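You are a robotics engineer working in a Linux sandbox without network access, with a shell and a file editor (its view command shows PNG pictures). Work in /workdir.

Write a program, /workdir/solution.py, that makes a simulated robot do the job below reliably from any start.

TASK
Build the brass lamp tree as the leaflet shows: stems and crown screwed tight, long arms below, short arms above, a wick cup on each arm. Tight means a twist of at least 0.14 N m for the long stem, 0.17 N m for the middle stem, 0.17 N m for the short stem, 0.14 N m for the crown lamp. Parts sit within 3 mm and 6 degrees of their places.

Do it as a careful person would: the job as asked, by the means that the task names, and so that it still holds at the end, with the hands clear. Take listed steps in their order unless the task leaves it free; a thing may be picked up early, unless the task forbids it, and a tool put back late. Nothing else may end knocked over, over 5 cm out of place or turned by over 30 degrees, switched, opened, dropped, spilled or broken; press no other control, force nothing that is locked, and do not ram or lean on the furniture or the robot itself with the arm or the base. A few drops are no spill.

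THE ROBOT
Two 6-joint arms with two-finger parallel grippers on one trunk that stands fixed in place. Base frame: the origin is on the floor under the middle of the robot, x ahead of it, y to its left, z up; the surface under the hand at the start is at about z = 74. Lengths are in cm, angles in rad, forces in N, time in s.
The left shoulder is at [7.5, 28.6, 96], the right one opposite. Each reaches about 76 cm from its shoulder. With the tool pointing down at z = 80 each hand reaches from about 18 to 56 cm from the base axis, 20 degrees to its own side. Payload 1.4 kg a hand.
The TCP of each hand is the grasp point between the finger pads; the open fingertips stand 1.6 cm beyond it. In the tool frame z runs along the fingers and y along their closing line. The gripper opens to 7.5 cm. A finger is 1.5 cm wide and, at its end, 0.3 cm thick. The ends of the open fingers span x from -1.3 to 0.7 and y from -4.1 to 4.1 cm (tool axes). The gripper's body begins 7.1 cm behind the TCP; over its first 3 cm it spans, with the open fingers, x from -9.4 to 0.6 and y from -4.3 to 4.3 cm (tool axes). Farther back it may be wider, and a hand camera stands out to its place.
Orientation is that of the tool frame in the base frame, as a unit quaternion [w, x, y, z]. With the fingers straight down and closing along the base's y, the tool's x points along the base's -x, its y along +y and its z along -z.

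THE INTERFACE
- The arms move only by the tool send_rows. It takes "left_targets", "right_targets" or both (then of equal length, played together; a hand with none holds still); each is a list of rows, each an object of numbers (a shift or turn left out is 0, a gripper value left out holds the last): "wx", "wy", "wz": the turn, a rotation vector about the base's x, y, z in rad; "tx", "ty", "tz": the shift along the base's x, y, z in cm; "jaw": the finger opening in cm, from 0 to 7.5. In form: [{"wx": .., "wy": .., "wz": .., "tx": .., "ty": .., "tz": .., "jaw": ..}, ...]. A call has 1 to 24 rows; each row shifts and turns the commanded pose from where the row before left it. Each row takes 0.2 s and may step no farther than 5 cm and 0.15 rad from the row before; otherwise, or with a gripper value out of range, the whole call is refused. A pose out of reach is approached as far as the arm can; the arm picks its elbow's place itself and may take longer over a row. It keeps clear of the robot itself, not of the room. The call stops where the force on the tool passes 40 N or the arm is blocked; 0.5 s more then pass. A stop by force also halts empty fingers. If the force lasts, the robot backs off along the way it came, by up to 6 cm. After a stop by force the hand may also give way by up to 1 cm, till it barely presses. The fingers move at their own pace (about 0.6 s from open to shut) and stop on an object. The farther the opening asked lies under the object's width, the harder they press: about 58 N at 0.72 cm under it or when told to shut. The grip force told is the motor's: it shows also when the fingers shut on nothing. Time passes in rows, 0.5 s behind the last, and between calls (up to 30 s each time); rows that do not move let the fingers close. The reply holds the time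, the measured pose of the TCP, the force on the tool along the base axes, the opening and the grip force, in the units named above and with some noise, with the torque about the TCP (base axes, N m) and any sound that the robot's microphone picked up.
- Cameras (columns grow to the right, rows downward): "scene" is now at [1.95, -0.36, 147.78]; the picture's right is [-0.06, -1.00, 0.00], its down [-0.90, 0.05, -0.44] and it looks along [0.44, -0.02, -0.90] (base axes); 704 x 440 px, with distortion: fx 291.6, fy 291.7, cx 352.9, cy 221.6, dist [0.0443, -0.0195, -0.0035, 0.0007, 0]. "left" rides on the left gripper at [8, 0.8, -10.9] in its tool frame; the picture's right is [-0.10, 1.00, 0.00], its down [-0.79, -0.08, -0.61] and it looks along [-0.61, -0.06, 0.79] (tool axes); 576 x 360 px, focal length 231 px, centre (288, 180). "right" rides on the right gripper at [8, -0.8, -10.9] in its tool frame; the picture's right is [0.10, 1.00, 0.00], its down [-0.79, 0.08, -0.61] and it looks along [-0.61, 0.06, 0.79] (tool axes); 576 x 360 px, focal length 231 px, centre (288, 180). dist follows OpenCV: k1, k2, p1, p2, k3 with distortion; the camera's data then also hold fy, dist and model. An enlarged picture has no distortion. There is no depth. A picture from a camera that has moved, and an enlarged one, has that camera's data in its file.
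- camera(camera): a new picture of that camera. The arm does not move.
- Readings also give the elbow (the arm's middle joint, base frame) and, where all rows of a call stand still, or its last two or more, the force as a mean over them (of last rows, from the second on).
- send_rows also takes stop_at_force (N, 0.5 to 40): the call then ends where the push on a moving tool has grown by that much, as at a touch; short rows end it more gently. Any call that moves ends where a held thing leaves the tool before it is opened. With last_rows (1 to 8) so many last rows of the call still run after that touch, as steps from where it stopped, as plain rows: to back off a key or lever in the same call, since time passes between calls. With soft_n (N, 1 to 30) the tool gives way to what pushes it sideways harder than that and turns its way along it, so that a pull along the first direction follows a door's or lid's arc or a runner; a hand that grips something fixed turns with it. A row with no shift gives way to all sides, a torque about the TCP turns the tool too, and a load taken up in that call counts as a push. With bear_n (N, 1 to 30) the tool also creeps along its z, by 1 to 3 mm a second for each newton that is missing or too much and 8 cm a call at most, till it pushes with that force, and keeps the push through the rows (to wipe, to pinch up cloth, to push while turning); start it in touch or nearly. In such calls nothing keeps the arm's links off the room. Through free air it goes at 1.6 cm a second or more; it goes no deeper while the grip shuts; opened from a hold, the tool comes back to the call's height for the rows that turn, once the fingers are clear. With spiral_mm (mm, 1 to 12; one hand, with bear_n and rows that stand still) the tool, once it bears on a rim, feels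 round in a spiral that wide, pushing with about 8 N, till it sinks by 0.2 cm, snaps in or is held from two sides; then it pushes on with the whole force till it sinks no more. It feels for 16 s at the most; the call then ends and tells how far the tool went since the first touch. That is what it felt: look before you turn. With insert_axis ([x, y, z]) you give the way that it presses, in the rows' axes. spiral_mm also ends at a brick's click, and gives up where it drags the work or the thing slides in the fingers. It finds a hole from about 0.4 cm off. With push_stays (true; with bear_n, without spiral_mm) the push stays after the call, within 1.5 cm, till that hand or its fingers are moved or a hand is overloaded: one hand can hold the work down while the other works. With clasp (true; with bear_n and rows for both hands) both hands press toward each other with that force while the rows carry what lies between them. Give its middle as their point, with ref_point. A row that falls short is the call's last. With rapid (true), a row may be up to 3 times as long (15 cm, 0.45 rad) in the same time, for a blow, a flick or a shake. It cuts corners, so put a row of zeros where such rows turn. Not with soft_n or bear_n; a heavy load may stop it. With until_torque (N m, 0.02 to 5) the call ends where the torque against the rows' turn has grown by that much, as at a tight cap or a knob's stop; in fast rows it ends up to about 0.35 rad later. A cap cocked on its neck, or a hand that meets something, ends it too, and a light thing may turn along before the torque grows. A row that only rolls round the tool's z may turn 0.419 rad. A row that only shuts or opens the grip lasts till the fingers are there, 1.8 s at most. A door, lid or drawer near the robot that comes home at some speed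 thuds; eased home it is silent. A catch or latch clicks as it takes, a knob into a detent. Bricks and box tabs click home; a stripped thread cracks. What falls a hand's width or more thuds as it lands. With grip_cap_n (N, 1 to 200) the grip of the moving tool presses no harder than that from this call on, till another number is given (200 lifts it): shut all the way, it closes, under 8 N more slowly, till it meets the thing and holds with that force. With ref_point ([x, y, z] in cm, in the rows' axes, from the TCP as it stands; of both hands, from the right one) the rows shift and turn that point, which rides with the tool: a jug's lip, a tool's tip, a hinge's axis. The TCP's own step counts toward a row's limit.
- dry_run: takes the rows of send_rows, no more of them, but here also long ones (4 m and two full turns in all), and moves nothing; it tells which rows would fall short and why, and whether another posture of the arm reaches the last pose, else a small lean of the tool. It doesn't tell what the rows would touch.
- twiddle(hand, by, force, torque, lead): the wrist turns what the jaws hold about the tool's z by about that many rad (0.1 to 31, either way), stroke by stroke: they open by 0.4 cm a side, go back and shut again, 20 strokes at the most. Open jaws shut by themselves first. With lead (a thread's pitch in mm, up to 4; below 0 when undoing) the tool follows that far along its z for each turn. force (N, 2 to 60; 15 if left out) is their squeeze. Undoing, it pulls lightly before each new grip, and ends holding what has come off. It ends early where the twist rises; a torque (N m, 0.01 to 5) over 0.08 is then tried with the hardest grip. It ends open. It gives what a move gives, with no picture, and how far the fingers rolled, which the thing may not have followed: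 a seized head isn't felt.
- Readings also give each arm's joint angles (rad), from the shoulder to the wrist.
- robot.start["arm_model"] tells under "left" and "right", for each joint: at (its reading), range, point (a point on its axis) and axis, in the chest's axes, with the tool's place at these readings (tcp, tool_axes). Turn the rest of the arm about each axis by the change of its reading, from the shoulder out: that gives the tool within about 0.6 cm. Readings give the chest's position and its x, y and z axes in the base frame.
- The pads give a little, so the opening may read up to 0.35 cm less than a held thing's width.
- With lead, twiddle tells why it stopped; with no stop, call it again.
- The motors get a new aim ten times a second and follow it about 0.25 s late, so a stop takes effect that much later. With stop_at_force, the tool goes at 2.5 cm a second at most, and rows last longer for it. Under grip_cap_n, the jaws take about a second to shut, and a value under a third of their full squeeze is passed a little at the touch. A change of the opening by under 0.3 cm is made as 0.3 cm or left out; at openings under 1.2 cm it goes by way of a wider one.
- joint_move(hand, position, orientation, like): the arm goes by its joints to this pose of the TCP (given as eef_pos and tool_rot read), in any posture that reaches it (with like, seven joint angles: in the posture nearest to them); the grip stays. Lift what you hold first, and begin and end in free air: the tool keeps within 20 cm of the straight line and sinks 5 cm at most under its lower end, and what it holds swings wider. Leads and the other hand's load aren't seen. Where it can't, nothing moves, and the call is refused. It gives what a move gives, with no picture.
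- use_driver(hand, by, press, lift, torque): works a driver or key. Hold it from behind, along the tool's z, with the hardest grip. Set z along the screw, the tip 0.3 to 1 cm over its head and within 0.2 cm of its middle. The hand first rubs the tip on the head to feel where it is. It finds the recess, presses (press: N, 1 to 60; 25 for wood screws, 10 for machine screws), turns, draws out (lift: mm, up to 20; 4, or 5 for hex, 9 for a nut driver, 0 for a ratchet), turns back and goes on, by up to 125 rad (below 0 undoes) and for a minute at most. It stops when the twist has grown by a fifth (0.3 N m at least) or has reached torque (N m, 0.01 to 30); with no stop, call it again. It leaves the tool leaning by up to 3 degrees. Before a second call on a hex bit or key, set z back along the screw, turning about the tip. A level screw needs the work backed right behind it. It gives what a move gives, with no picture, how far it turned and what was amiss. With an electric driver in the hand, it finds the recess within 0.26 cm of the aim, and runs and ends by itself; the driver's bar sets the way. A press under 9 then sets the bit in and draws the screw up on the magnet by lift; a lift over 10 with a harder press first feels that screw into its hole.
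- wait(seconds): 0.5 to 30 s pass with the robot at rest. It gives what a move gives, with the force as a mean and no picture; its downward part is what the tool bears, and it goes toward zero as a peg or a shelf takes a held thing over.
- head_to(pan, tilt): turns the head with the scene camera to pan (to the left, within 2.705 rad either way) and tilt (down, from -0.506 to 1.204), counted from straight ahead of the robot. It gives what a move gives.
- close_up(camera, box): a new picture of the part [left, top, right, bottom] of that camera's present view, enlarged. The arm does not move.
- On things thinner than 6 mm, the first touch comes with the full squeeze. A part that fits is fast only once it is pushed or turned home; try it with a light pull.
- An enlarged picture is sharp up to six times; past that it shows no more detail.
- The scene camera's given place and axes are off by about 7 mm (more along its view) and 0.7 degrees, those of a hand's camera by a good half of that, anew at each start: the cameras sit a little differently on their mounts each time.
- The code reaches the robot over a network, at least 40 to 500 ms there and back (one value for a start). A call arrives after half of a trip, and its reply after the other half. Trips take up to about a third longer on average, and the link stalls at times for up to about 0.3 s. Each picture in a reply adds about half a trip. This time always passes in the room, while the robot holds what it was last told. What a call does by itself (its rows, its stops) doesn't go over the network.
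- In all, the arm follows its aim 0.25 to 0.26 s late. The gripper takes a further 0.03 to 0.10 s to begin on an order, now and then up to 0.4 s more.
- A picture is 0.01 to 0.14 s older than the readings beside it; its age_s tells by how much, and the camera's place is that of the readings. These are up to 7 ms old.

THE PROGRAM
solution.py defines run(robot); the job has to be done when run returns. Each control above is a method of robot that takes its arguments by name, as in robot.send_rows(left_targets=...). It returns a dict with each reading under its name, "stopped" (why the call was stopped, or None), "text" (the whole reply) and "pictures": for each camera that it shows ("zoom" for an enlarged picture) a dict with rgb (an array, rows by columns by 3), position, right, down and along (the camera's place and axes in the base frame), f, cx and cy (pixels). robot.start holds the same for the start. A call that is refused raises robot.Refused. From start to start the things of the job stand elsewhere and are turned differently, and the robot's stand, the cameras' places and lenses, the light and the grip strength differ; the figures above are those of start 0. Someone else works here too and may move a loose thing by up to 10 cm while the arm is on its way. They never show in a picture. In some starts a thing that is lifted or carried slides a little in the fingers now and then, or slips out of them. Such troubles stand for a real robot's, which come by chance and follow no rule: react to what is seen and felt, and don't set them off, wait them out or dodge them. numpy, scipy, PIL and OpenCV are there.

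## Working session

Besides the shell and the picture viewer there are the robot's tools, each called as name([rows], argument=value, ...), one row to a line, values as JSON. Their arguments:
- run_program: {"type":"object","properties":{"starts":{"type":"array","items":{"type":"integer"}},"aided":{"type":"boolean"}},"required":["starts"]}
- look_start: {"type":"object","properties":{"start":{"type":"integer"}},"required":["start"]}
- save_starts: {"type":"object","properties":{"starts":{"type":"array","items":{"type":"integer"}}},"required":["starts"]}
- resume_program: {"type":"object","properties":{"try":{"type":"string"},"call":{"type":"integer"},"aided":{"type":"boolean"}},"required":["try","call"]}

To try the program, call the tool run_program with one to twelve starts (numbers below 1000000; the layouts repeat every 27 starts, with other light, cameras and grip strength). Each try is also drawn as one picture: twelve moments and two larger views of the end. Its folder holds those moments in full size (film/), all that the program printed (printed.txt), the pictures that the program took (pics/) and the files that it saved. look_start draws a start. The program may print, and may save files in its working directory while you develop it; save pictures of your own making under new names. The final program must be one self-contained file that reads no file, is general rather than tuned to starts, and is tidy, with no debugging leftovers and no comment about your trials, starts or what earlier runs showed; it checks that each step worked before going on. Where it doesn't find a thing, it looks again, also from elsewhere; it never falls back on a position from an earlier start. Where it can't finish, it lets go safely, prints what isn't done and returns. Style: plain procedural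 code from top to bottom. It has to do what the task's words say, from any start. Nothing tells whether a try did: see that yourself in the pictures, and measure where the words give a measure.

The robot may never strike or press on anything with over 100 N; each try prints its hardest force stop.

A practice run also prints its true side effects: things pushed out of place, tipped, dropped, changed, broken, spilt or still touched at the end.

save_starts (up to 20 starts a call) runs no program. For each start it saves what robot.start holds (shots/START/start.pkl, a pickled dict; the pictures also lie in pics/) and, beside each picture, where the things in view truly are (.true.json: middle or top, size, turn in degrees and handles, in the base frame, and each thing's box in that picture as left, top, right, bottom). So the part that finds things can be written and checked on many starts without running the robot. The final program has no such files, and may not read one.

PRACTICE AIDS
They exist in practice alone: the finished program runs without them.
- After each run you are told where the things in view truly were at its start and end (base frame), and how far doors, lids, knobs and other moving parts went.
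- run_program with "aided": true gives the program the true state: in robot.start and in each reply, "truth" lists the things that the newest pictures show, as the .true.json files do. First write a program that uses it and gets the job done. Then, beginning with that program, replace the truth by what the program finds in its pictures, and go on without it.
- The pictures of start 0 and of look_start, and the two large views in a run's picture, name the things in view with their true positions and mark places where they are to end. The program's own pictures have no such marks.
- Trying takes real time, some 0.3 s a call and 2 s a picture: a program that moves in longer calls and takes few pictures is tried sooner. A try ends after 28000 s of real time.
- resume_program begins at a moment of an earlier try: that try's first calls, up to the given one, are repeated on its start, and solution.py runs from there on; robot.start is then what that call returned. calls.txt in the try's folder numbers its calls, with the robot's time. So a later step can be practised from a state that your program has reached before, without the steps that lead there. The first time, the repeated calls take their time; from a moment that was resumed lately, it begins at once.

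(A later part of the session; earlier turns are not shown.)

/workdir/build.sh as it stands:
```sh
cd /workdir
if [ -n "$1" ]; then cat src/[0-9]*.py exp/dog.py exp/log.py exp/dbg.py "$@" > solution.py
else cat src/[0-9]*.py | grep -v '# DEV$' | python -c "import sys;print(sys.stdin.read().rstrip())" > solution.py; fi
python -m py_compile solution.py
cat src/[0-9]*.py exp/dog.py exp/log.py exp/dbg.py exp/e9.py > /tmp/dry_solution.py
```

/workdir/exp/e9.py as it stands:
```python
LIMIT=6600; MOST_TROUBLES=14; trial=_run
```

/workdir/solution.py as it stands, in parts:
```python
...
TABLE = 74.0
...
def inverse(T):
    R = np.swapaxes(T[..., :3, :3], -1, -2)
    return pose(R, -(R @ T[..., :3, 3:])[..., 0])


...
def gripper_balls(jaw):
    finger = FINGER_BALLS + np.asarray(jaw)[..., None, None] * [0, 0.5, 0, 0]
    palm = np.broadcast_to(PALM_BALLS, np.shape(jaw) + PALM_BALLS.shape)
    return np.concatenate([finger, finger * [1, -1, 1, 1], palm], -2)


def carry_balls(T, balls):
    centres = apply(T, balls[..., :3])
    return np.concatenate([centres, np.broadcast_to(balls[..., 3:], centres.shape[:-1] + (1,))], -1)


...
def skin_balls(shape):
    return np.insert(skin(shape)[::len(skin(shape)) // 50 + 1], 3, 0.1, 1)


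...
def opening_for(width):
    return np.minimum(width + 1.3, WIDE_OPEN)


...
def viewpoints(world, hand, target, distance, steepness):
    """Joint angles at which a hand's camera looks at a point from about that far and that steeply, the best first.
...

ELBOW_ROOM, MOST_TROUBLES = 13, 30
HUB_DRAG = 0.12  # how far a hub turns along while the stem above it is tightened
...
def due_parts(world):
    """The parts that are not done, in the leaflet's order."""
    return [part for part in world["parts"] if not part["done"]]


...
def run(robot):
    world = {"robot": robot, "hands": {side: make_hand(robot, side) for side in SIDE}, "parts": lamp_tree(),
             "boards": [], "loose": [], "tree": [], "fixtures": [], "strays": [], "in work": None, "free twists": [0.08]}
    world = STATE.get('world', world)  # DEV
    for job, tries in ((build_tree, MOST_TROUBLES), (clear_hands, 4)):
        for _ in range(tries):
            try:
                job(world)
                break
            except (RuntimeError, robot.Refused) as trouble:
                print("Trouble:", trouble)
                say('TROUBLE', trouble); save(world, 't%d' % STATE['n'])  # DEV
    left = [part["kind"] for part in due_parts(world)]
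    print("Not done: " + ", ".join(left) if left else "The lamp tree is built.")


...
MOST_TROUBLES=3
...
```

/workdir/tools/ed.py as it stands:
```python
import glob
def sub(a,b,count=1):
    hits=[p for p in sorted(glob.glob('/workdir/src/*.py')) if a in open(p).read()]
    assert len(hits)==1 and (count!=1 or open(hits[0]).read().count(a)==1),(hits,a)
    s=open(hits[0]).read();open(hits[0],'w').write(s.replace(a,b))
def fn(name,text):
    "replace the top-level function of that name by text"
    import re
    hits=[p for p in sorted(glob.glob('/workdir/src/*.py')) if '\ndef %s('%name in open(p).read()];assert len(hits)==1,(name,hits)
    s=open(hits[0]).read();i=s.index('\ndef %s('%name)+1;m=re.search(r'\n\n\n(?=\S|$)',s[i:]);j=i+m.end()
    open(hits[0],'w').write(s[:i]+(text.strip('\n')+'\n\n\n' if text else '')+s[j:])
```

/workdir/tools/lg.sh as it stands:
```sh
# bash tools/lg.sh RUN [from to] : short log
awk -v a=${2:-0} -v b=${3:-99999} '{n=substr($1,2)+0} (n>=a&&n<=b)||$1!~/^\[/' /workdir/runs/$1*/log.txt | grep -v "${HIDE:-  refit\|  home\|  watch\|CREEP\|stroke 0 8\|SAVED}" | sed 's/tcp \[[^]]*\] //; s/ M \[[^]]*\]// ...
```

```bash
cd /workdir; HIDE='SAVED\|restate\|CREEP\|refit\|STRAY\|home\|thing\|watch' W=150 bash tools/lg.sh 039_start111 | head -60
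```

```text
[1243 0s] PICK the short arm right [40.2 -8.4 75. ] up 0.05 w 2.72 lean 7 cost 4.56 elbow 1.76
[1255 1905s] jaw 2.74 16.3
[1257 1907s] SET DOWN [ 43.2 -34.8 74.3] up 0.00
[1267 1922s] PICK the short arm right [ 42.3 -37. 74.6] up 0.01 w 3.03 lean 6 cost 4.57 elbow 1.66
[1276 1937s] jaw 2.91 14.0
[1278 1939s] SET DOWN [32.5 -0.1 74.3] up 0.00
[1289 1959s] PICK the short arm right [35.1 0.4 74.6] up -0.00 w 0.46 lean 53 cost 2.70 elbow 2.23
[1298 1974s] jaw 0.42 59.8
[1300 1976s] SET DOWN [35.9 -1.7 75.7] up 0.97
[1309 1991s] PICK the short arm right [36.7 1. 75.2] up 0.97 w 0.50 lean 1 cost 0.02 elbow 1.26
[1324 2011s] jaw 0.44 59.4
[1326 2014s] INSERT short arm lean 15
[1328 2019s] lookout 1 85 2.15 hid 0.33 [ 43. 14. 108.]
[1353 2050s] over [ 0. -0.4 5.2] [-17. -6. 1.] jaw 0.42 F [0.9, 1.2, -0.8]
[1354 2052s] down [-0.8 0.5 -7.4] [ 7. 21. 3.] jaw 0.42 F [-2.5, 1.0, -0.2]
[1355 2054s] pushed [ -0.1 -0.1 -17.4] [-7. -8. 1.] jaw 0.42 F [5.8, -4.3, 3.9]
[1358 2054s] seen [ -0.2 0.1 -17.5] [-16. -4. 7.] jaw 0.42 F [5.8, -4.3, 3.9]
[1363 2063s] SEAT short arm [0. 0.3 0.1] [-3. 40. 2.]
[1363 2063s] PICK the short arm right [ 23.4 -34.3 75.2] up 0.96 w 0.50 lean 7 cost 1.08 elbow 2.66
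[1373 2080s] jaw 0.44 60.3
[1375 2082s] SET DOWN [ 42.2 -37.8 75.7] up 0.97
[1384 2097s] PICK the short arm right [ 40.5 -36.2 75.2] up 0.96 w 0.50 lean 29 cost 0.19 elbow 2.34
[1394 2109s] jaw 0.44 60.0
[1396 2112s] INSERT short arm lean 13
[1398 2116s] lookout 0 97 2.21 hid 0.31 [ 44. 14. 108.]
[1406 2121s] over [-0.5 -0.4 5.8] [-11. -13. -1.] jaw 0.44 F [6.1, -3.8, 2.2]
[1407 2126s] down [ 0.4 -0.5 -7.1] [12. 18. 1.] jaw 0.44 F [-2.7, 3.5, -1.1]
[1408 2129s] pushed [ -0.3 -0.7 -17.1] [ -7. -10. -0.] jaw 0.44 F [6.4, -2.2, 4.3]
[1411 2129s] seen [ -0.6 -0.1 -17. ] [-14. -8. -2.] jaw 0.44 F [6.4, -2.2, 4.3]
[1416 2135s] SEAT short arm [-0.2 -0.2 0.2] [-6. 39. 3.]
[1416 2135s] PICK the crown left [48. 41.6 76.8] up 1.00 w 5.60 lean 4 cost 1.11 elbow 1.32
[1419 2143s] NOPATH 1
[1429 2157s] jaw 5.51 59.5
[1431 2159s] SET DOWN [27.6 4.7 74. ] up 1.00
[1432 2159s] NOPATH 1
[1440 2173s] PICK the crown right [27.8 4.9 76.8] up 1.00 w 5.60 lean 35 cost 0.08 elbow 1.35
[1455 2200s] jaw 5.47 60.1
[1457 2202s] INSERT crown lean 35
[1459 2208s] lookout 38 86 1.77 hid 0.19 [ 42. 13. 119.]
[1470 2224s] over [ 0.2 -0.4 6.9] [-19. -9. 4.] jaw 5.47 F [2.1, -6.4, 1.8]
[1471 2232s] down [ 0.3 -0.4 -5.4] [14. 8. 11.] jaw 5.47 F [-1.7, 4.0, -0.8]
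[1472 2234s] pushed [-0.4 1.1 -5.1] [ 7. 1. -15.] jaw 5.47 F [0.9, -6.4, 4.8]
[1475 2234s] seen [ 0.2 -0.1 -4.8] [ 5. 1. -19.] jaw 5.47 F [0.9, -6.4, 4.8]
[1480 2243s] SEAT crown [ 0.4 -0.2 4.9] [ 4. 3. -21.]
[1482 2252s] lookout 0 102 2.63 hid 0.80 [ 42. 12. 119.]
[1485 2252s] SEAT crown [0.2 0. 5.1] [ 3. 4. -21.]
[1488 2264s] stroke 0 56 0.00 5.36 0.11 21.0
[1490 2274s] stroke 0 56 0.06 5.49 0.13 16.0
[1492 2284s] stroke 0 56 0.11 5.46 0.12 23.0
[1494 2294s] stroke 0 56 0.17 5.36 0.08 24.0
[1496 2305s] stroke 0 56 0.22 5.53 0.07 24.0
[1498 2315s] stroke 0 56 0.28 5.29 0.08 23.0
[1500 2326s] stroke 0 56 0.33 5.53 0.1 30.0
[1502 2336s] stroke 0 56 0.39 5.36 0.11 24.0
[1504 2343s] stroke 0 6 0.45 5.51 0.09 20.0
[1505 2345s] stroke 6 12 0.45 5.51 0.12 21.0
[1506 2347s] stroke 12 18 0.46 5.51 0.11 26.0
[1507 2349s] stroke 18 24 0.46 5.51 0.12 25.0
[1508 2351s] stroke 24 30 0.47 5.51 0.11 23.0
[1509 2353s] stroke 30 36 0.48 5.51 0.11 28.0
```

```bash
cd /workdir && cat src/10_base.py src/75_setup.py; sed -n 1,62p src/85_recover.py; for f in runs/03[5-8]_*/log.txt; do awk -v f=$f '/SAVED w/{if(c>m)m=c; if(last!="T")c=0; last="W"} /TROUBLE/{c++;t++;last="T"} /PICK|INSERT/{last="P"} END{if(c>m)m=c; printf "%s:%d/%d ", substr(f,15,8),m,t}' $f; done
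```

```text
import os
from contextlib import suppress

os.environ.setdefault("OPENBLAS_NUM_THREADS", "1")

import cv2
import numpy as np
from scipy.interpolate import CubicSpline
from scipy.sparse.csgraph import dijkstra
from scipy.spatial.distance import cdist
from scipy.spatial.transform import Rotation

cv2.setNumThreads(1)

TABLE = 74.0
SIDE = {"left": 1, "right": -1}
OTHER = {"left": "right", "right": "left"}
UP = np.array([0.0, 0.0, 1.0])
RANDOM = np.random.default_rng(0)


# ---------------------------------------------------------------- poses (4 x 4, or stacks of them)

def rot(vector):
    return cv2.Rodrigues(np.array(vector, float))[0]


def rotvec(R):
    return Rotation.from_matrix(R).as_rotvec()


def pose(R=None, at=(0, 0, 0)):
    R, at = np.eye(3) if R is None else R, np.asarray(at, float)
    T = np.zeros(np.broadcast_shapes(R.shape[:-2], at.shape[:-1]) + (4, 4))
    T[..., :3, :3], T[..., :3, 3], T[..., 3, 3] = R, at, 1
    return T


def shift(x, y, z):
    return pose(at=np.stack(np.broadcast_arrays(x, y, z), -1))


def turn(axis, angle):
    """A turn about x, y or z (axis 0, 1 or 2)."""
    i, j = (axis + 1) % 3, (axis + 2) % 3
    T = np.zeros(np.shape(angle) + (4, 4))
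    T[..., axis, axis] = T[..., 3, 3] = 1
    T[..., i, i] = T[..., j, j] = np.cos(angle)
    T[..., j, i] = np.sin(angle)
    T[..., i, j] = -T[..., j, i]
    return T


def inverse(T):
    R = np.swapaxes(T[..., :3, :3], -1, -2)
    return pose(R, -(R @ T[..., :3, 3:])[..., 0])


def apply(T, points):
    if T.ndim == 2:
        return np.asarray(points) @ T[:3, :3].T + T[:3, 3]
    return np.asarray(points) @ np.swapaxes(T[..., :3, :3], -1, -2) + T[..., None, :3, 3]


def moved(T, by):
    T = T.copy()
    T[..., :3, 3] += by
    return T


def nudged(T, step):
    """T shifted by step[:3] and turned about its own origin by step[3:]."""
    return pose(rot(step[3:]) @ T[:3, :3], T[:3, 3] + step[:3])


def difference(T, origin):
    """The step that nudges origin to T."""
    return np.r_[T[:3, 3] - origin[:3, 3], rotvec(T[:3, :3] @ origin[:3, :3].T)]


def norm(v):
    return np.sqrt(np.einsum("...i,...i", v, v))


def unit(v):
    v = np.asarray(v, float)
    return v / (norm(v)[..., None] + 1e-12)


def angle_between(a, b):
    return np.arccos(np.clip(np.sum(unit(a) * unit(b), -1), -1, 1))


def swing(a, b):
    """The least rotation that takes direction a to direction b."""
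    return rot(unit(np.cross(a, b)) * angle_between(a, b))


def wrap(angle, period=2 * np.pi):
    return (angle + period / 2) % period - period / 2


# ---------------------------------------------------------------- getting about

def travel(world, hand, q, jaw=None):
    """Takes an arm to these joint angles round everything in its way; the other arm makes room if need be."""
    jaw = hand["jaw"] if jaw is None else jaw
    if abs(q - hand["q"]).max() < 0.05 and abs(jaw - hand["jaw"]) < 0.3:
        return
    other, path = world["hands"][OTHER[hand["side"]]], None
    if gaps(body_balls(hand, q, jaw), [other], 6, floor=0) > 5:
        path = plan_path(world, hand, q, 1)
    if not path and abs(q - PARKED[hand["side"]]).max() > 0:
        travel(world, other, PARKED[other["side"]])
    for caution in (1, 0.6, 0.3, 0.15):
        path = path or plan_path(world, hand, q, caution)
        if not path: say('NOPATH', caution)  # DEV
    check(path, "no free way for the " + hand["side"] + " arm")
    hand.update(bias=hand["bias"] / 3, friction=hand["friction"] / 2)
    follow(hand, path, free=False, after=[jaw] if abs(jaw - hand["jaw"]) > 0.3 else [])
    restate_aim(hand, hand["aim"])


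def travel_to(world, hand, T, jaw=None):
    travel(world, hand, joints_for(hand["base"], T), jaw)


def viewpoints(world, hand, target, distance, steepness):
    """Joint angles at which a hand's camera looks at a point from about that far and that steeply, the best first.

    The arm had best leave the scene camera's sight of the point free.
    """
    count = 15000
    farther, steeper, rolls = RANDOM.normal(0, (0.15, 0.25, 1.1), (count, 3)).T
    cameras = (shift(*target) @ turn(2, RANDOM.uniform(0, 2 * np.pi, count)) @ turn(0, -np.pi / 2 - steepness - steeper)
               @ shift(0, 0, -distance * (1 + abs(farther))) @ turn(2, rolls) @ turn(0, -0.25))
    q = joints_for(hand["base"], cameras @ inverse(hand["camera"]["T"]))
    costs = np.where((joint_room(hand, q) > 0.1) & (abs(q[:, 4]) < 1.15), abs(farther) + abs(steeper), np.inf)
    q, costs = q[np.argsort(costs)[:200]], np.sort(costs)[:200]
    balls, sight = body_balls(hand, q, WIDE_OPEN), unit(world["scene"]["T"][:3, 3] - target)
    costs += 0.06 * np.maximum(9 + balls[..., 3] - norm(np.cross(balls[..., :3] - target, sight)), 0).max(1)
    costs[gaps(balls, obstacles(world), 4) < 3] = np.inf
    return q[np.argsort(costs)[:np.isfinite(costs).sum()]]


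def take_places(world, q, jaw, point):
    """Brings the builder to these joint angles, and the helper to where it sees a point of the tree past the builder.

    A point beside the trunk is best seen across the arm that it belongs to.
    """
    builder, helper, axis = world["builder"], world["helper"], world["tree"][0]["T"][:2, 3]
    travel(world, builder, q, jaw)
    distance = max(norm(axis - (38, 16 * SIDE[helper["side"]])), 38)
    lookouts = np.vstack([helper["q"], *(viewpoints(world, helper, np.r_[axis, TABLE + 14], distance + more, 0.3)[:70] for more in (0, 10))])
    eyes = forward(helper["base"], lookouts) @ helper["camera"]["T"]
    sights, around = unit(point - eyes[:, :3, 3]), RANDOM.normal(point + UP, 0.9, (80, 3))
    costs = 2 * np.mean([hidden_from(eye, around, world["tree"] + [builder]) for eye in eyes[:, :3, 3]], 1)
    hid = costs / 2  # DEV
    costs += 0.6 * (sights[:, :2] @ unit(point[:2] - axis)) ** 2 * (norm(point[:2] - axis) > 1)
    costs += 0.02 * np.maximum(12 - SIDE[helper["side"]] * eyes[:, 1, 3], 0) + 0.5 * abs(sights[:, 2] + 0.3)
    costs += 0.015 * norm(point - eyes[:, :3, 3])
    costs += np.interp(abs(lookouts - helper["q"]).max(1), (0, 0.01, 3), (0, 0.25, 0.4))
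    costs += 9 * (angle_between(sights, eyes[:, :3, 2] - 0.25 * eyes[:, :3, 1]) > 0.33)
    costs += 9 * (gaps(body_balls(helper, lookouts, WIDE_OPEN), [builder], 8, floor=0) < 7)
    say('  lookout', np.argmin(costs), len(costs), '%.2f hid %.2f' % (costs.min(), hid[np.argmin(costs)]), eyes[np.argmin(costs), :3, 3].round(0))  # DEV
    travel(world, helper, lookouts[np.argmin(costs)], WIDE_OPEN)
    travel(world, builder, q, jaw)


def calibrate(world, view):
    """Lets each hand's camera look at the table from several sides, to learn the errors of the arms and cameras."""
    things = np.array([middle(thing) for thing in world["boards"] + world["loose"]])
    sightings = {side: [] for side in SIDE}
    for side, hand in world["hands"].items():
        for roll, out, across, height in ((0, 36, 20, 96), (1.2, 42, 26, 88), (0, 48, 2, 88), (-1.2, 34, 8, 90), (0, 30, 34, 88),
                                          (0.6, 38, 12, 92), (-0.6, 40, 20, 90), (0, 34, 0, 94)):
            at = RANDOM.normal([out, across * SIDE[side], height], (1, 1, 0))
            target = things[np.argsort(norm(things - at - [8, 0, 0]))[:5]].mean(0)
            at[1] = np.clip(at[1], target[1] - 14, target[1] + 14)
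            T = shift(*at) @ turn(2, roll * SIDE[side]) @ turn(1, np.pi)
            lean = rotvec(swing((T @ hand["camera"]["T"])[:3, 2], target - (T @ hand["camera"]["T"])[:3, 3]))
            q = joints_for(hand["base"], nudged(T, np.r_[0, 0, 0, 0.5 * lean - [0, 0.01 * (out - 25), 0]]))
            if len(sightings[side]) < 5 and joint_room(hand, q) > 0.03:
                travel(world, hand, q)
                sightings[side] += filter(None, [sighting(world, hand)])
                learn_errors(hand, [(t["read"], t["T"], t["covariance"]) for t in sightings[side]])
        travel(world, hand, PARKED[side])
        check(len(sightings[side]) >= 2, "the " + side + " camera does not see the parts")
    adjust_all(world, view, sightings["left"] + sightings["right"])
    for side, hand in world["hands"].items():
        learn_errors(hand, [(t["read"], t["T"], t["covariance"]) for t in sightings[side]])


def get_ready(world):
    """Parks the arms, and gets to know the table and the robot's own errors."""
    for side, hand in world["hands"].items():
        if "table" in world:
            travel(world, hand, PARKED[side])
        else:
            follow(hand, [PARKED[side]], free=False, before=[WIDE_OPEN])
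            find_mount(world, hand)
    world["robot"].head_to(pan=0, tilt=1.0)
    lens = world["robot"].camera(camera="scene")["pictures"]["scene"]
    axes = Rotation.from_matrix(np.c_[lens["right"], lens["down"], lens["along"]]).as_matrix()
    world.update(scene=make_camera("scene", lens, pose(axes, lens["position"])), loose=[])
    view = first_survey(world)
    note_table(world, view)
    calibrate(world, view)
    note_table(world, view)


# ---------------------------------------------------------------- looking again

TREE_ROOM = turned((11.2, 0), (11.2, 16), (8.5, 16.5), (8.5, 23.2), (3, 23.5), (3, 28.5))


def put_away(world, hand):
    """Sets the held thing down on a free spot: as it rests best, or else as it is held."""
    thing = hand["held"]
    rests = np.vstack([spare_places(world, thing, rest) for rest in rests_of(thing["kind"]) * 5])
    rests = rests @ turn(2, RANDOM.uniform(0, 2 * np.pi, len(rests)) * (thing["kind"] not in ARM_REACH))
    goals = np.vstack([rests, spare_places(world, thing, placed(thing))])
    costs = 0.02 * norm((goals - placed(thing))[:, :3, 3]) - 0.5 * goals[:, 2, 2] + 3 * (np.arange(len(goals)) >= len(rests))
    costs = work_costs(hand, goals @ inverse(thing["T"]), np.full(len(goals), hand["jaw"]), obstacles(world) + world["strays"], costs)
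    check(costs.min() < np.inf, "no place to set down the " + thing["kind"])
    set_down(world, hand, goals[np.argmin(costs)])


def clear_hands(world):
    """Lifts the hands off whatever they touch, empties them and parks them."""
    hands = sorted(world["hands"].values(), key=lambda hand: hand["held"] is None)
    for hand in hands:
        take_readings(hand, world["robot"].wait(seconds=0.5))
        if hand["stopped"]:
            restate_aim(hand, moved(forward(SHOULDERS[hand["side"]], hand["q"] - hand["offset"]), 0.5 * UP))
        hand["held"] = hand["held"] if hand["jaw"] > 0.2 else None
        if not hand["held"] and hand["jaw"] < WIDE_OPEN - 0.3:
            set_jaws(hand, opening_for(hand["jaw"]))
        q = joints_for(hand["base"], shift(0, 0, np.arange(5)) @ hand["T"])
        gap = gaps(body_balls(hand, q, hand["jaw"]), obstacles(world), 2)
        rising = np.cumprod((gap > min(gap[0], 0.3) - 0.1) & (joint_room(hand, q) > 0)) > 0
        if rising[1] and (hand["held"] or gap[0] < 2):
            follow(hand, list(q[rising][1:]), 0.3, free=False, may_stop=True)
    for hand in hands:
        if hand["held"]:
            put_away(world, hand)
        travel(world, hand, PARKED[hand["side"]], WIDE_OPEN)
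        reset_base(hand)


def is_gone(views, frame, others):
    """Whether the views show a frame's place, but not its shape there."""
    given = frame["T"]
    shares, counts, _ = fit([(view, frame) for view in views], [belief(frame, 0.1, 0.02)], others, (0.2, 0.1, 0.05))
    frame["T"] = given
    if match(shares, counts) < 0.65: say('  gone?', frame['kind'], middle(frame).round(0), shares.round(2), counts)  # DEV
    return counts.sum() > 30 and match(shares, counts) < (0.5 if frame["kind"] in KIT else 0.25)


def trunk_of(world):
    return [part for part in world["tree"] if part["kind"] not in ("cup", *ARM_REACH)]


def find_foot(world, view):
    """Measures anew where the tree stands, for it may slide on the table."""
    foot, trunk, others = world["tree"][0], trunk_of(world), frames_in(world)
    given, tries = foot["T"], []
    for slide in [np.zeros(3)] + likely_shifts(view, trunk, others, 11):
        foot["T"] = moved(given, slide)
        settle(view, foot, [])
        tries.append((refit(view, trunk, foot, (0.3, 0.3, 0.001), 1e-4, others, 1.5) - 0.01 * norm(slide), foot["T"]))
    foot["T"] = max(tries, key=lambda t: t[0])[1]
    say('FOOT', np.round([t[0] for t in tries], 2), (10 * difference(foot['T'], given)[:3]).round(1))  # DEV
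1044/log:0/0 2006/log:0/0 2015/log:1/1 2034/log:0/0 32/log.t:0/0 77/log.t:0/0 102/log.:1/1 104/log.:1/3 2015/log:1/3 78/log.t:1/3 79/log.t:1/2 80/log.t:2/2 83/log.t:1/1 88/log.t:1/2 93/log.t:1/2 94/log.t:2/5 95/log.t:2/2 99/log.t:6/8 108/log.:2/4 109/log.:0/0 110/log.:1/1 111/log.:10/14 112/log.:1/3 113/log.:0/0 114/log.:0/0 116/log.:2/4 117/log.:2/3 118/log.:0/0 121/log.:1/2 122/log.:2/5 
```

```bash
cd /workdir && cat > /tmp/e.py <<'E'
exec(open('/workdir/tools/ed.py').read())
sub('ELBOW_ROOM, MOST_TROUBLES = 13, 30','ELBOW_ROOM, TRIES_PER_STEP = 13, 10')
sub('''    for job, tries in ((build_tree, MOST_TROUBLES), (clear_hands, 4)):
        for _ in range(tries):
            try:
                job(world)
                break
            except (RuntimeError, robot.Refused) as trouble:
                print("Trouble:", trouble)
''','''    for job, tries in ((build_tree, TRIES_PER_STEP), (clear_hands, 4)):
        failed_steps = []
        while failed_steps.count(len(due_parts(world))) < tries and len(failed_steps) < 3 * tries:
            try:
                job(world)
                break
            except (RuntimeError, ValueError, robot.Refused) as trouble:
                print("Trouble:", trouble)
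                failed_steps.append(len(due_parts(world)))
''')
sub('''import os
from contextlib''','''"""Builds the brass lamp tree.

The parts are found by fitting their shapes to the edges in the cameras' pictures. One hand, the builder, stands the
foot near its shoulder and adds the parts in the leaflet's order; the other, the helper, passes far parts on and lends
its camera. After a step that fails, the robot empties its hands, looks at everything again and carries on.
"""
import os
from contextlib''')
E
python /tmp/e.py; echo 'LIMIT=6600; trial=_run' > exp/e9.py; bash build.sh exp/e9.py; timeout 200 python tools/dry.py 5 | tail -2; bash build.sh; wc solution.py; python -m pyflakes solution.py 2>&1 | head; grep -n '#' solution.py | cut -c1-200; grep -n 'say(\|snap(\|STATE\|TRIED\|tell(\|open(\|save(' solution.py; awk 'length>140' solution.py | wc -l; cat tools/smoke.py
```

```text
The lamp tree is built.
[625 1432s] cpu 20 mem 156
  2526  17150 133169 solution.py
python3.13: No module named pyflakes
28:# ---------------------------------------------------------------- poses (4 x 4, or stacks of them)
109:# ---------------------------------------------------------------- solids: outlines, edges and distances
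266:# ---------------------------------------------------------------- the kit, in cm
348:# The ways each kind may lie on a table, as degrees about its own x and then its own y.
382:# ---------------------------------------------------------------- the robot's arms
383:# Joints: base turn, shoulder, elbow, wrist pitch, wrist yaw, roll.
493:# ---------------------------------------------------------------- fitting shapes to the edges in pictures
494:# A frame is a dict with its pose "T" in its "parent" frame (or the room) and perhaps a "shape".
495:# A view is a picture with its pinhole figures and the frame of its camera.
710:                    rim = weight * (norm(edges[2]) > 0)  # a silhouette may look a little too wide all round
748:# ---------------------------------------------------------------- finding things in a picture of the table
961:    if brass[wooden > 0].sum() > 0.35 * wooden.sum():  # in glare, only its colour tells brass from wood
1006:# ---------------------------------------------------------------- moving the arms
1007:# An arm's errors are the offsets of its joints' readings, the shift and turn of its shoulder, and how much
1008:# each joint sags. Besides, friction leaves each joint short of its aim by bias + way * friction, which is
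1009:# added to the aims and learnt anew from every move.
1199:# ---------------------------------------------------------------- looking
1200:# The world holds the robot, its hands, the scene camera, the boards, the loose things and the tree.
1202:# How far a thing may lie from where it is believed to be: the spreads of its shift and of its turn.
1481:# ---------------------------------------------------------------- planning grasps and paths
1482:# A grasp is the tool's pose in a thing's frame. Costs count a further pick and set-down as 1.
1840:# ---------------------------------------------------------------- getting about
1946:# ---------------------------------------------------------------- handling things
2204:# ---------------------------------------------------------------- looking again
2399:# ---------------------------------------------------------------- building the tree
2402:HUB_DRAG = 0.12  # how far a hub turns along while the stem above it is tightened
2
# crash test: recovery code on recorded (mismatched) pictures. usage: smoke.py run tNNN
s=open('/workdir/tools/dry.py').read();exec(open('/workdir/tools/off.py').read());exec(s[s.index('class R:'):s.index('def first_survey')])
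name,t=sys.argv[1:3];r=R();w=restore(r,rundir(name)+'/'+t+'.pkl');w['tree room']['shape']=TREE_ROOM;[h.update(stopped=True) for h in w['hands'].values()]
for h in SIDE: r.q[h]=w['hands'][h]['q']-w['hands'][h]['offset'];r.T[h]=w['hands'][h]['aim'];r.jaw[h]=w['hands'][h]['jaw']
todo=[int(l.split()[0]) for l in open(rundir(name)+'/calls.txt') if l.split()[-1]=='close_up' and int(l.split()[0])>STATE['n']]
def close_up(**k): return dict(pictures=dict(zoom=pic(name,todo.pop(0))))
r.close_up=close_up;r.width=.5;save=snap=lambda *a:0;MOST_TROUBLES=3;_run(r)
```

```bash
cd /workdir && cat > /tmp/names.py <<'E'
import ast,builtins,symtable,re
src=open('/workdir/solution.py').read()
top=symtable.symtable(src,'s','exec');defined={s.get_name() for s in top.get_symbols() if s.is_assigned() or s.is_imported() or s.is_namespace()}
def walk(t):
    for s in t.get_symbols():
        if s.is_global() and s.is_referenced() and s.get_name() not in defined and not hasattr(builtins,s.get_name()): print('undefined',t.get_name(),s.get_name())
    for c in t.get_children(): walk(c)
walk(top)
for n in defined:
    if len(re.findall(r'\b'+n+r'\b',src))<2: print('unused',n)
for f in ast.walk(ast.parse(src)):
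    if isinstance(f,ast.FunctionDef):
        st={n.id for n in ast.walk(f) if isinstance(n,ast.Name) and isinstance(n.ctx,ast.Store)}|{a.arg for a in f.args.args};ld={n.id for n in ast.walk(f) if isinstance(n,ast.Name) and isinstance(n.ctx,ast.Load)}
        if st-ld-{'_'}: print('unused local',f.name,st-ld-{'_'})
E
python /tmp/names.py; sed -n 1,30p tools/dry.py | cut -c1-220
```

```text
# kinematic dry run of solution.py with perfect vision: python tools/dry.py layout...
import pickle,sys,os,time
os.makedirs('/tmp/dry',exist_ok=True);os.chdir('/tmp/dry');exec(compile(open('/tmp/dry_solution.py').read(),'/tmp/dry_solution.py','exec'))
LAY=pickle.load(open('/workdir/cache/layouts','rb'))
class R:
    class Refused(Exception): pass
    def __init__(s):
        s.start=pickle.load(open('/workdir/shots/0/start.pkl','rb'));s.T={h:forward(SHOULDERS[h],read_joints(s.start,h)) for h in SIDE};s.t=0
        s.q={h:read_joints(s.start,h) for h in SIDE};s.jaw={h:7.5 for h in SIDE};s.width=0
    def rep(s):
        r=dict(s.start,stopped=None,clock=s.t,text='')
        for h in SIDE:
            q=s.q[h];T=forward(SHOULDERS[h],q);k=SIDE[h];r[h+'_joint angles']=[-k*q[0],q[1],0,q[2],q[3],k*q[4]+np.pi/2,-k*q[5]];r[h+'_eef_pos']=T[:3,3];r[h+'_tool_rot']=np.roll(Rotation.from_matrix(T[:3,:3]).as_quat(),1)
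        r['pictures']=dict(r['pictures'],zoom=r['pictures']['scene']);return r
    def send_rows(s,**k):
        s.t+=.8
        for h in SIDE:
            for w in k.get(h+'_targets',[]):
                d=np.array([w.get(a,0) for a in('tx','ty','tz','wx','wy','wz')]);m=3 if k.get('rapid') else 1;assert norm(d[:3])<5*m and norm(d[3:])<.15*m,d;s.T[h]=nudged(s.T[h],d);s.t+=.2
                a=joints_for(SHOULDERS[h],s.T[h]);s.q[h]=np.clip(s.q[h],a-FRICTION,a+FRICTION)
                if 'jaw' in w: s.jaw[h]=w['jaw'] or s.width;s.t+=.5
        return s.rep()
    def __getattr__(s,n): return lambda **k:s.rep()
def first_survey(w):
    for k in('boards','loose'): w[k]=[make_thing(a,b.copy()) for a,b in lay[k]]
    w['scene']['T']=lay['scene']
def note_table(w,v): w['table']=lay['table'];w['fixtures']=[leaflet_frame(lay['edge'])]
def sighting(w,h): return dict(read=h['q']-h['offset'],T=h['T'],covariance=np.eye(6)*1e-6)
find_mount=adjust_all=look_at=look_at_held=watch=lambda *a,**k:True
_pick=pick
```

```bash
cd /workdir && grep -n 'while ' solution.py | cut -c1-160; awk 'length>140' solution.py; rm -rf /tmp/src_040; cp -r src /tmp/src_040; cp solution.py /tmp/solution_040.py; df -h /workdir | tail -1; free -m | head -2
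```

```text
1520:    """Slanting grasps of an arm's pin with just a corner of the pads, so that they will do while it lies flat."""
1726:        while route[0]:
2402:HUB_DRAG = 0.12  # how far a hub turns along while the stem above it is tightened
2518:        while failed_steps.count(len(due_parts(world))) < tries and len(failed_steps) < 3 * tries:
    lookouts = np.vstack([helper["q"], *(viewpoints(world, helper, np.r_[axis, TABLE + 14], distance + more, 0.3)[:70] for more in (0, 10))])
    balls = [carry_balls(goal @ inverse(thing["T"]), gripper_balls(opening_for(hand["jaw"]))), carry_balls(goal, skin_balls(thing["shape"]))]
/dev/vda        252G   25G   57G  31% /
               total        used        free      shared  buff/cache   available
Mem:            3984         443        3175          13         662        3541
```

```bash
cd /workdir && cat > /tmp/e.py <<'E'
exec(open('/workdir/tools/ed.py').read())
sub('''    lookouts = np.vstack([helper["q"], *(viewpoints(world, helper, np.r_[axis, TABLE + 14], distance + more, 0.3)[:70] for more in (0, 10))])
''','''    lookouts = np.vstack([helper["q"]] + [viewpoints(world, helper, np.r_[axis, TABLE + 14], distance + more, 0.3)[:70]
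                                          for more in (0, 10)])
''')
sub('''    balls = [carry_balls(goal @ inverse(thing["T"]), gripper_balls(opening_for(hand["jaw"]))), carry_balls(goal, skin_balls(thing["shape"]))]
''','''    balls = [carry_balls(goal @ inverse(thing["T"]), gripper_balls(opening_for(hand["jaw"]))),
             carry_balls(goal, skin_balls(thing["shape"]))]
''')
E
python /tmp/e.py; bash build.sh; timeout 200 python tools/dry.py 7 | tail -2; python /tmp/names.py; rm -rf /tmp/src_040; cp -r src /tmp/src_040; cp solution.py /tmp/solution_040.py; tail -22 solution.py
```

```text
The lamp tree is built.
[734 1686s] cpu 25 mem 201
            survey(world)
        choose_site(world)
    for _ in due_parts(world):
        add_part(world)
    look_over_tree(world)
    check(not due_parts(world), "a part seems to have left its place")


def run(robot):
    world = {"robot": robot, "hands": {side: make_hand(robot, side) for side in SIDE}, "parts": lamp_tree(),
             "boards": [], "loose": [], "tree": [], "fixtures": [], "strays": [], "in work": None, "free twists": [0.08]}
    for job, tries in ((build_tree, TRIES_PER_STEP), (clear_hands, 4)):
        failed_steps = []
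        while failed_steps.count(len(due_parts(world))) < tries and len(failed_steps) < 3 * tries:
            try:
                job(world)
                break
            except (RuntimeError, ValueError, robot.Refused) as trouble:
                print("Trouble:", trouble)
                failed_steps.append(len(due_parts(world)))
    left = [part["kind"] for part in due_parts(world)]
    print("Not done: " + ", ".join(left) if left else "The lamp tree is built.")
```

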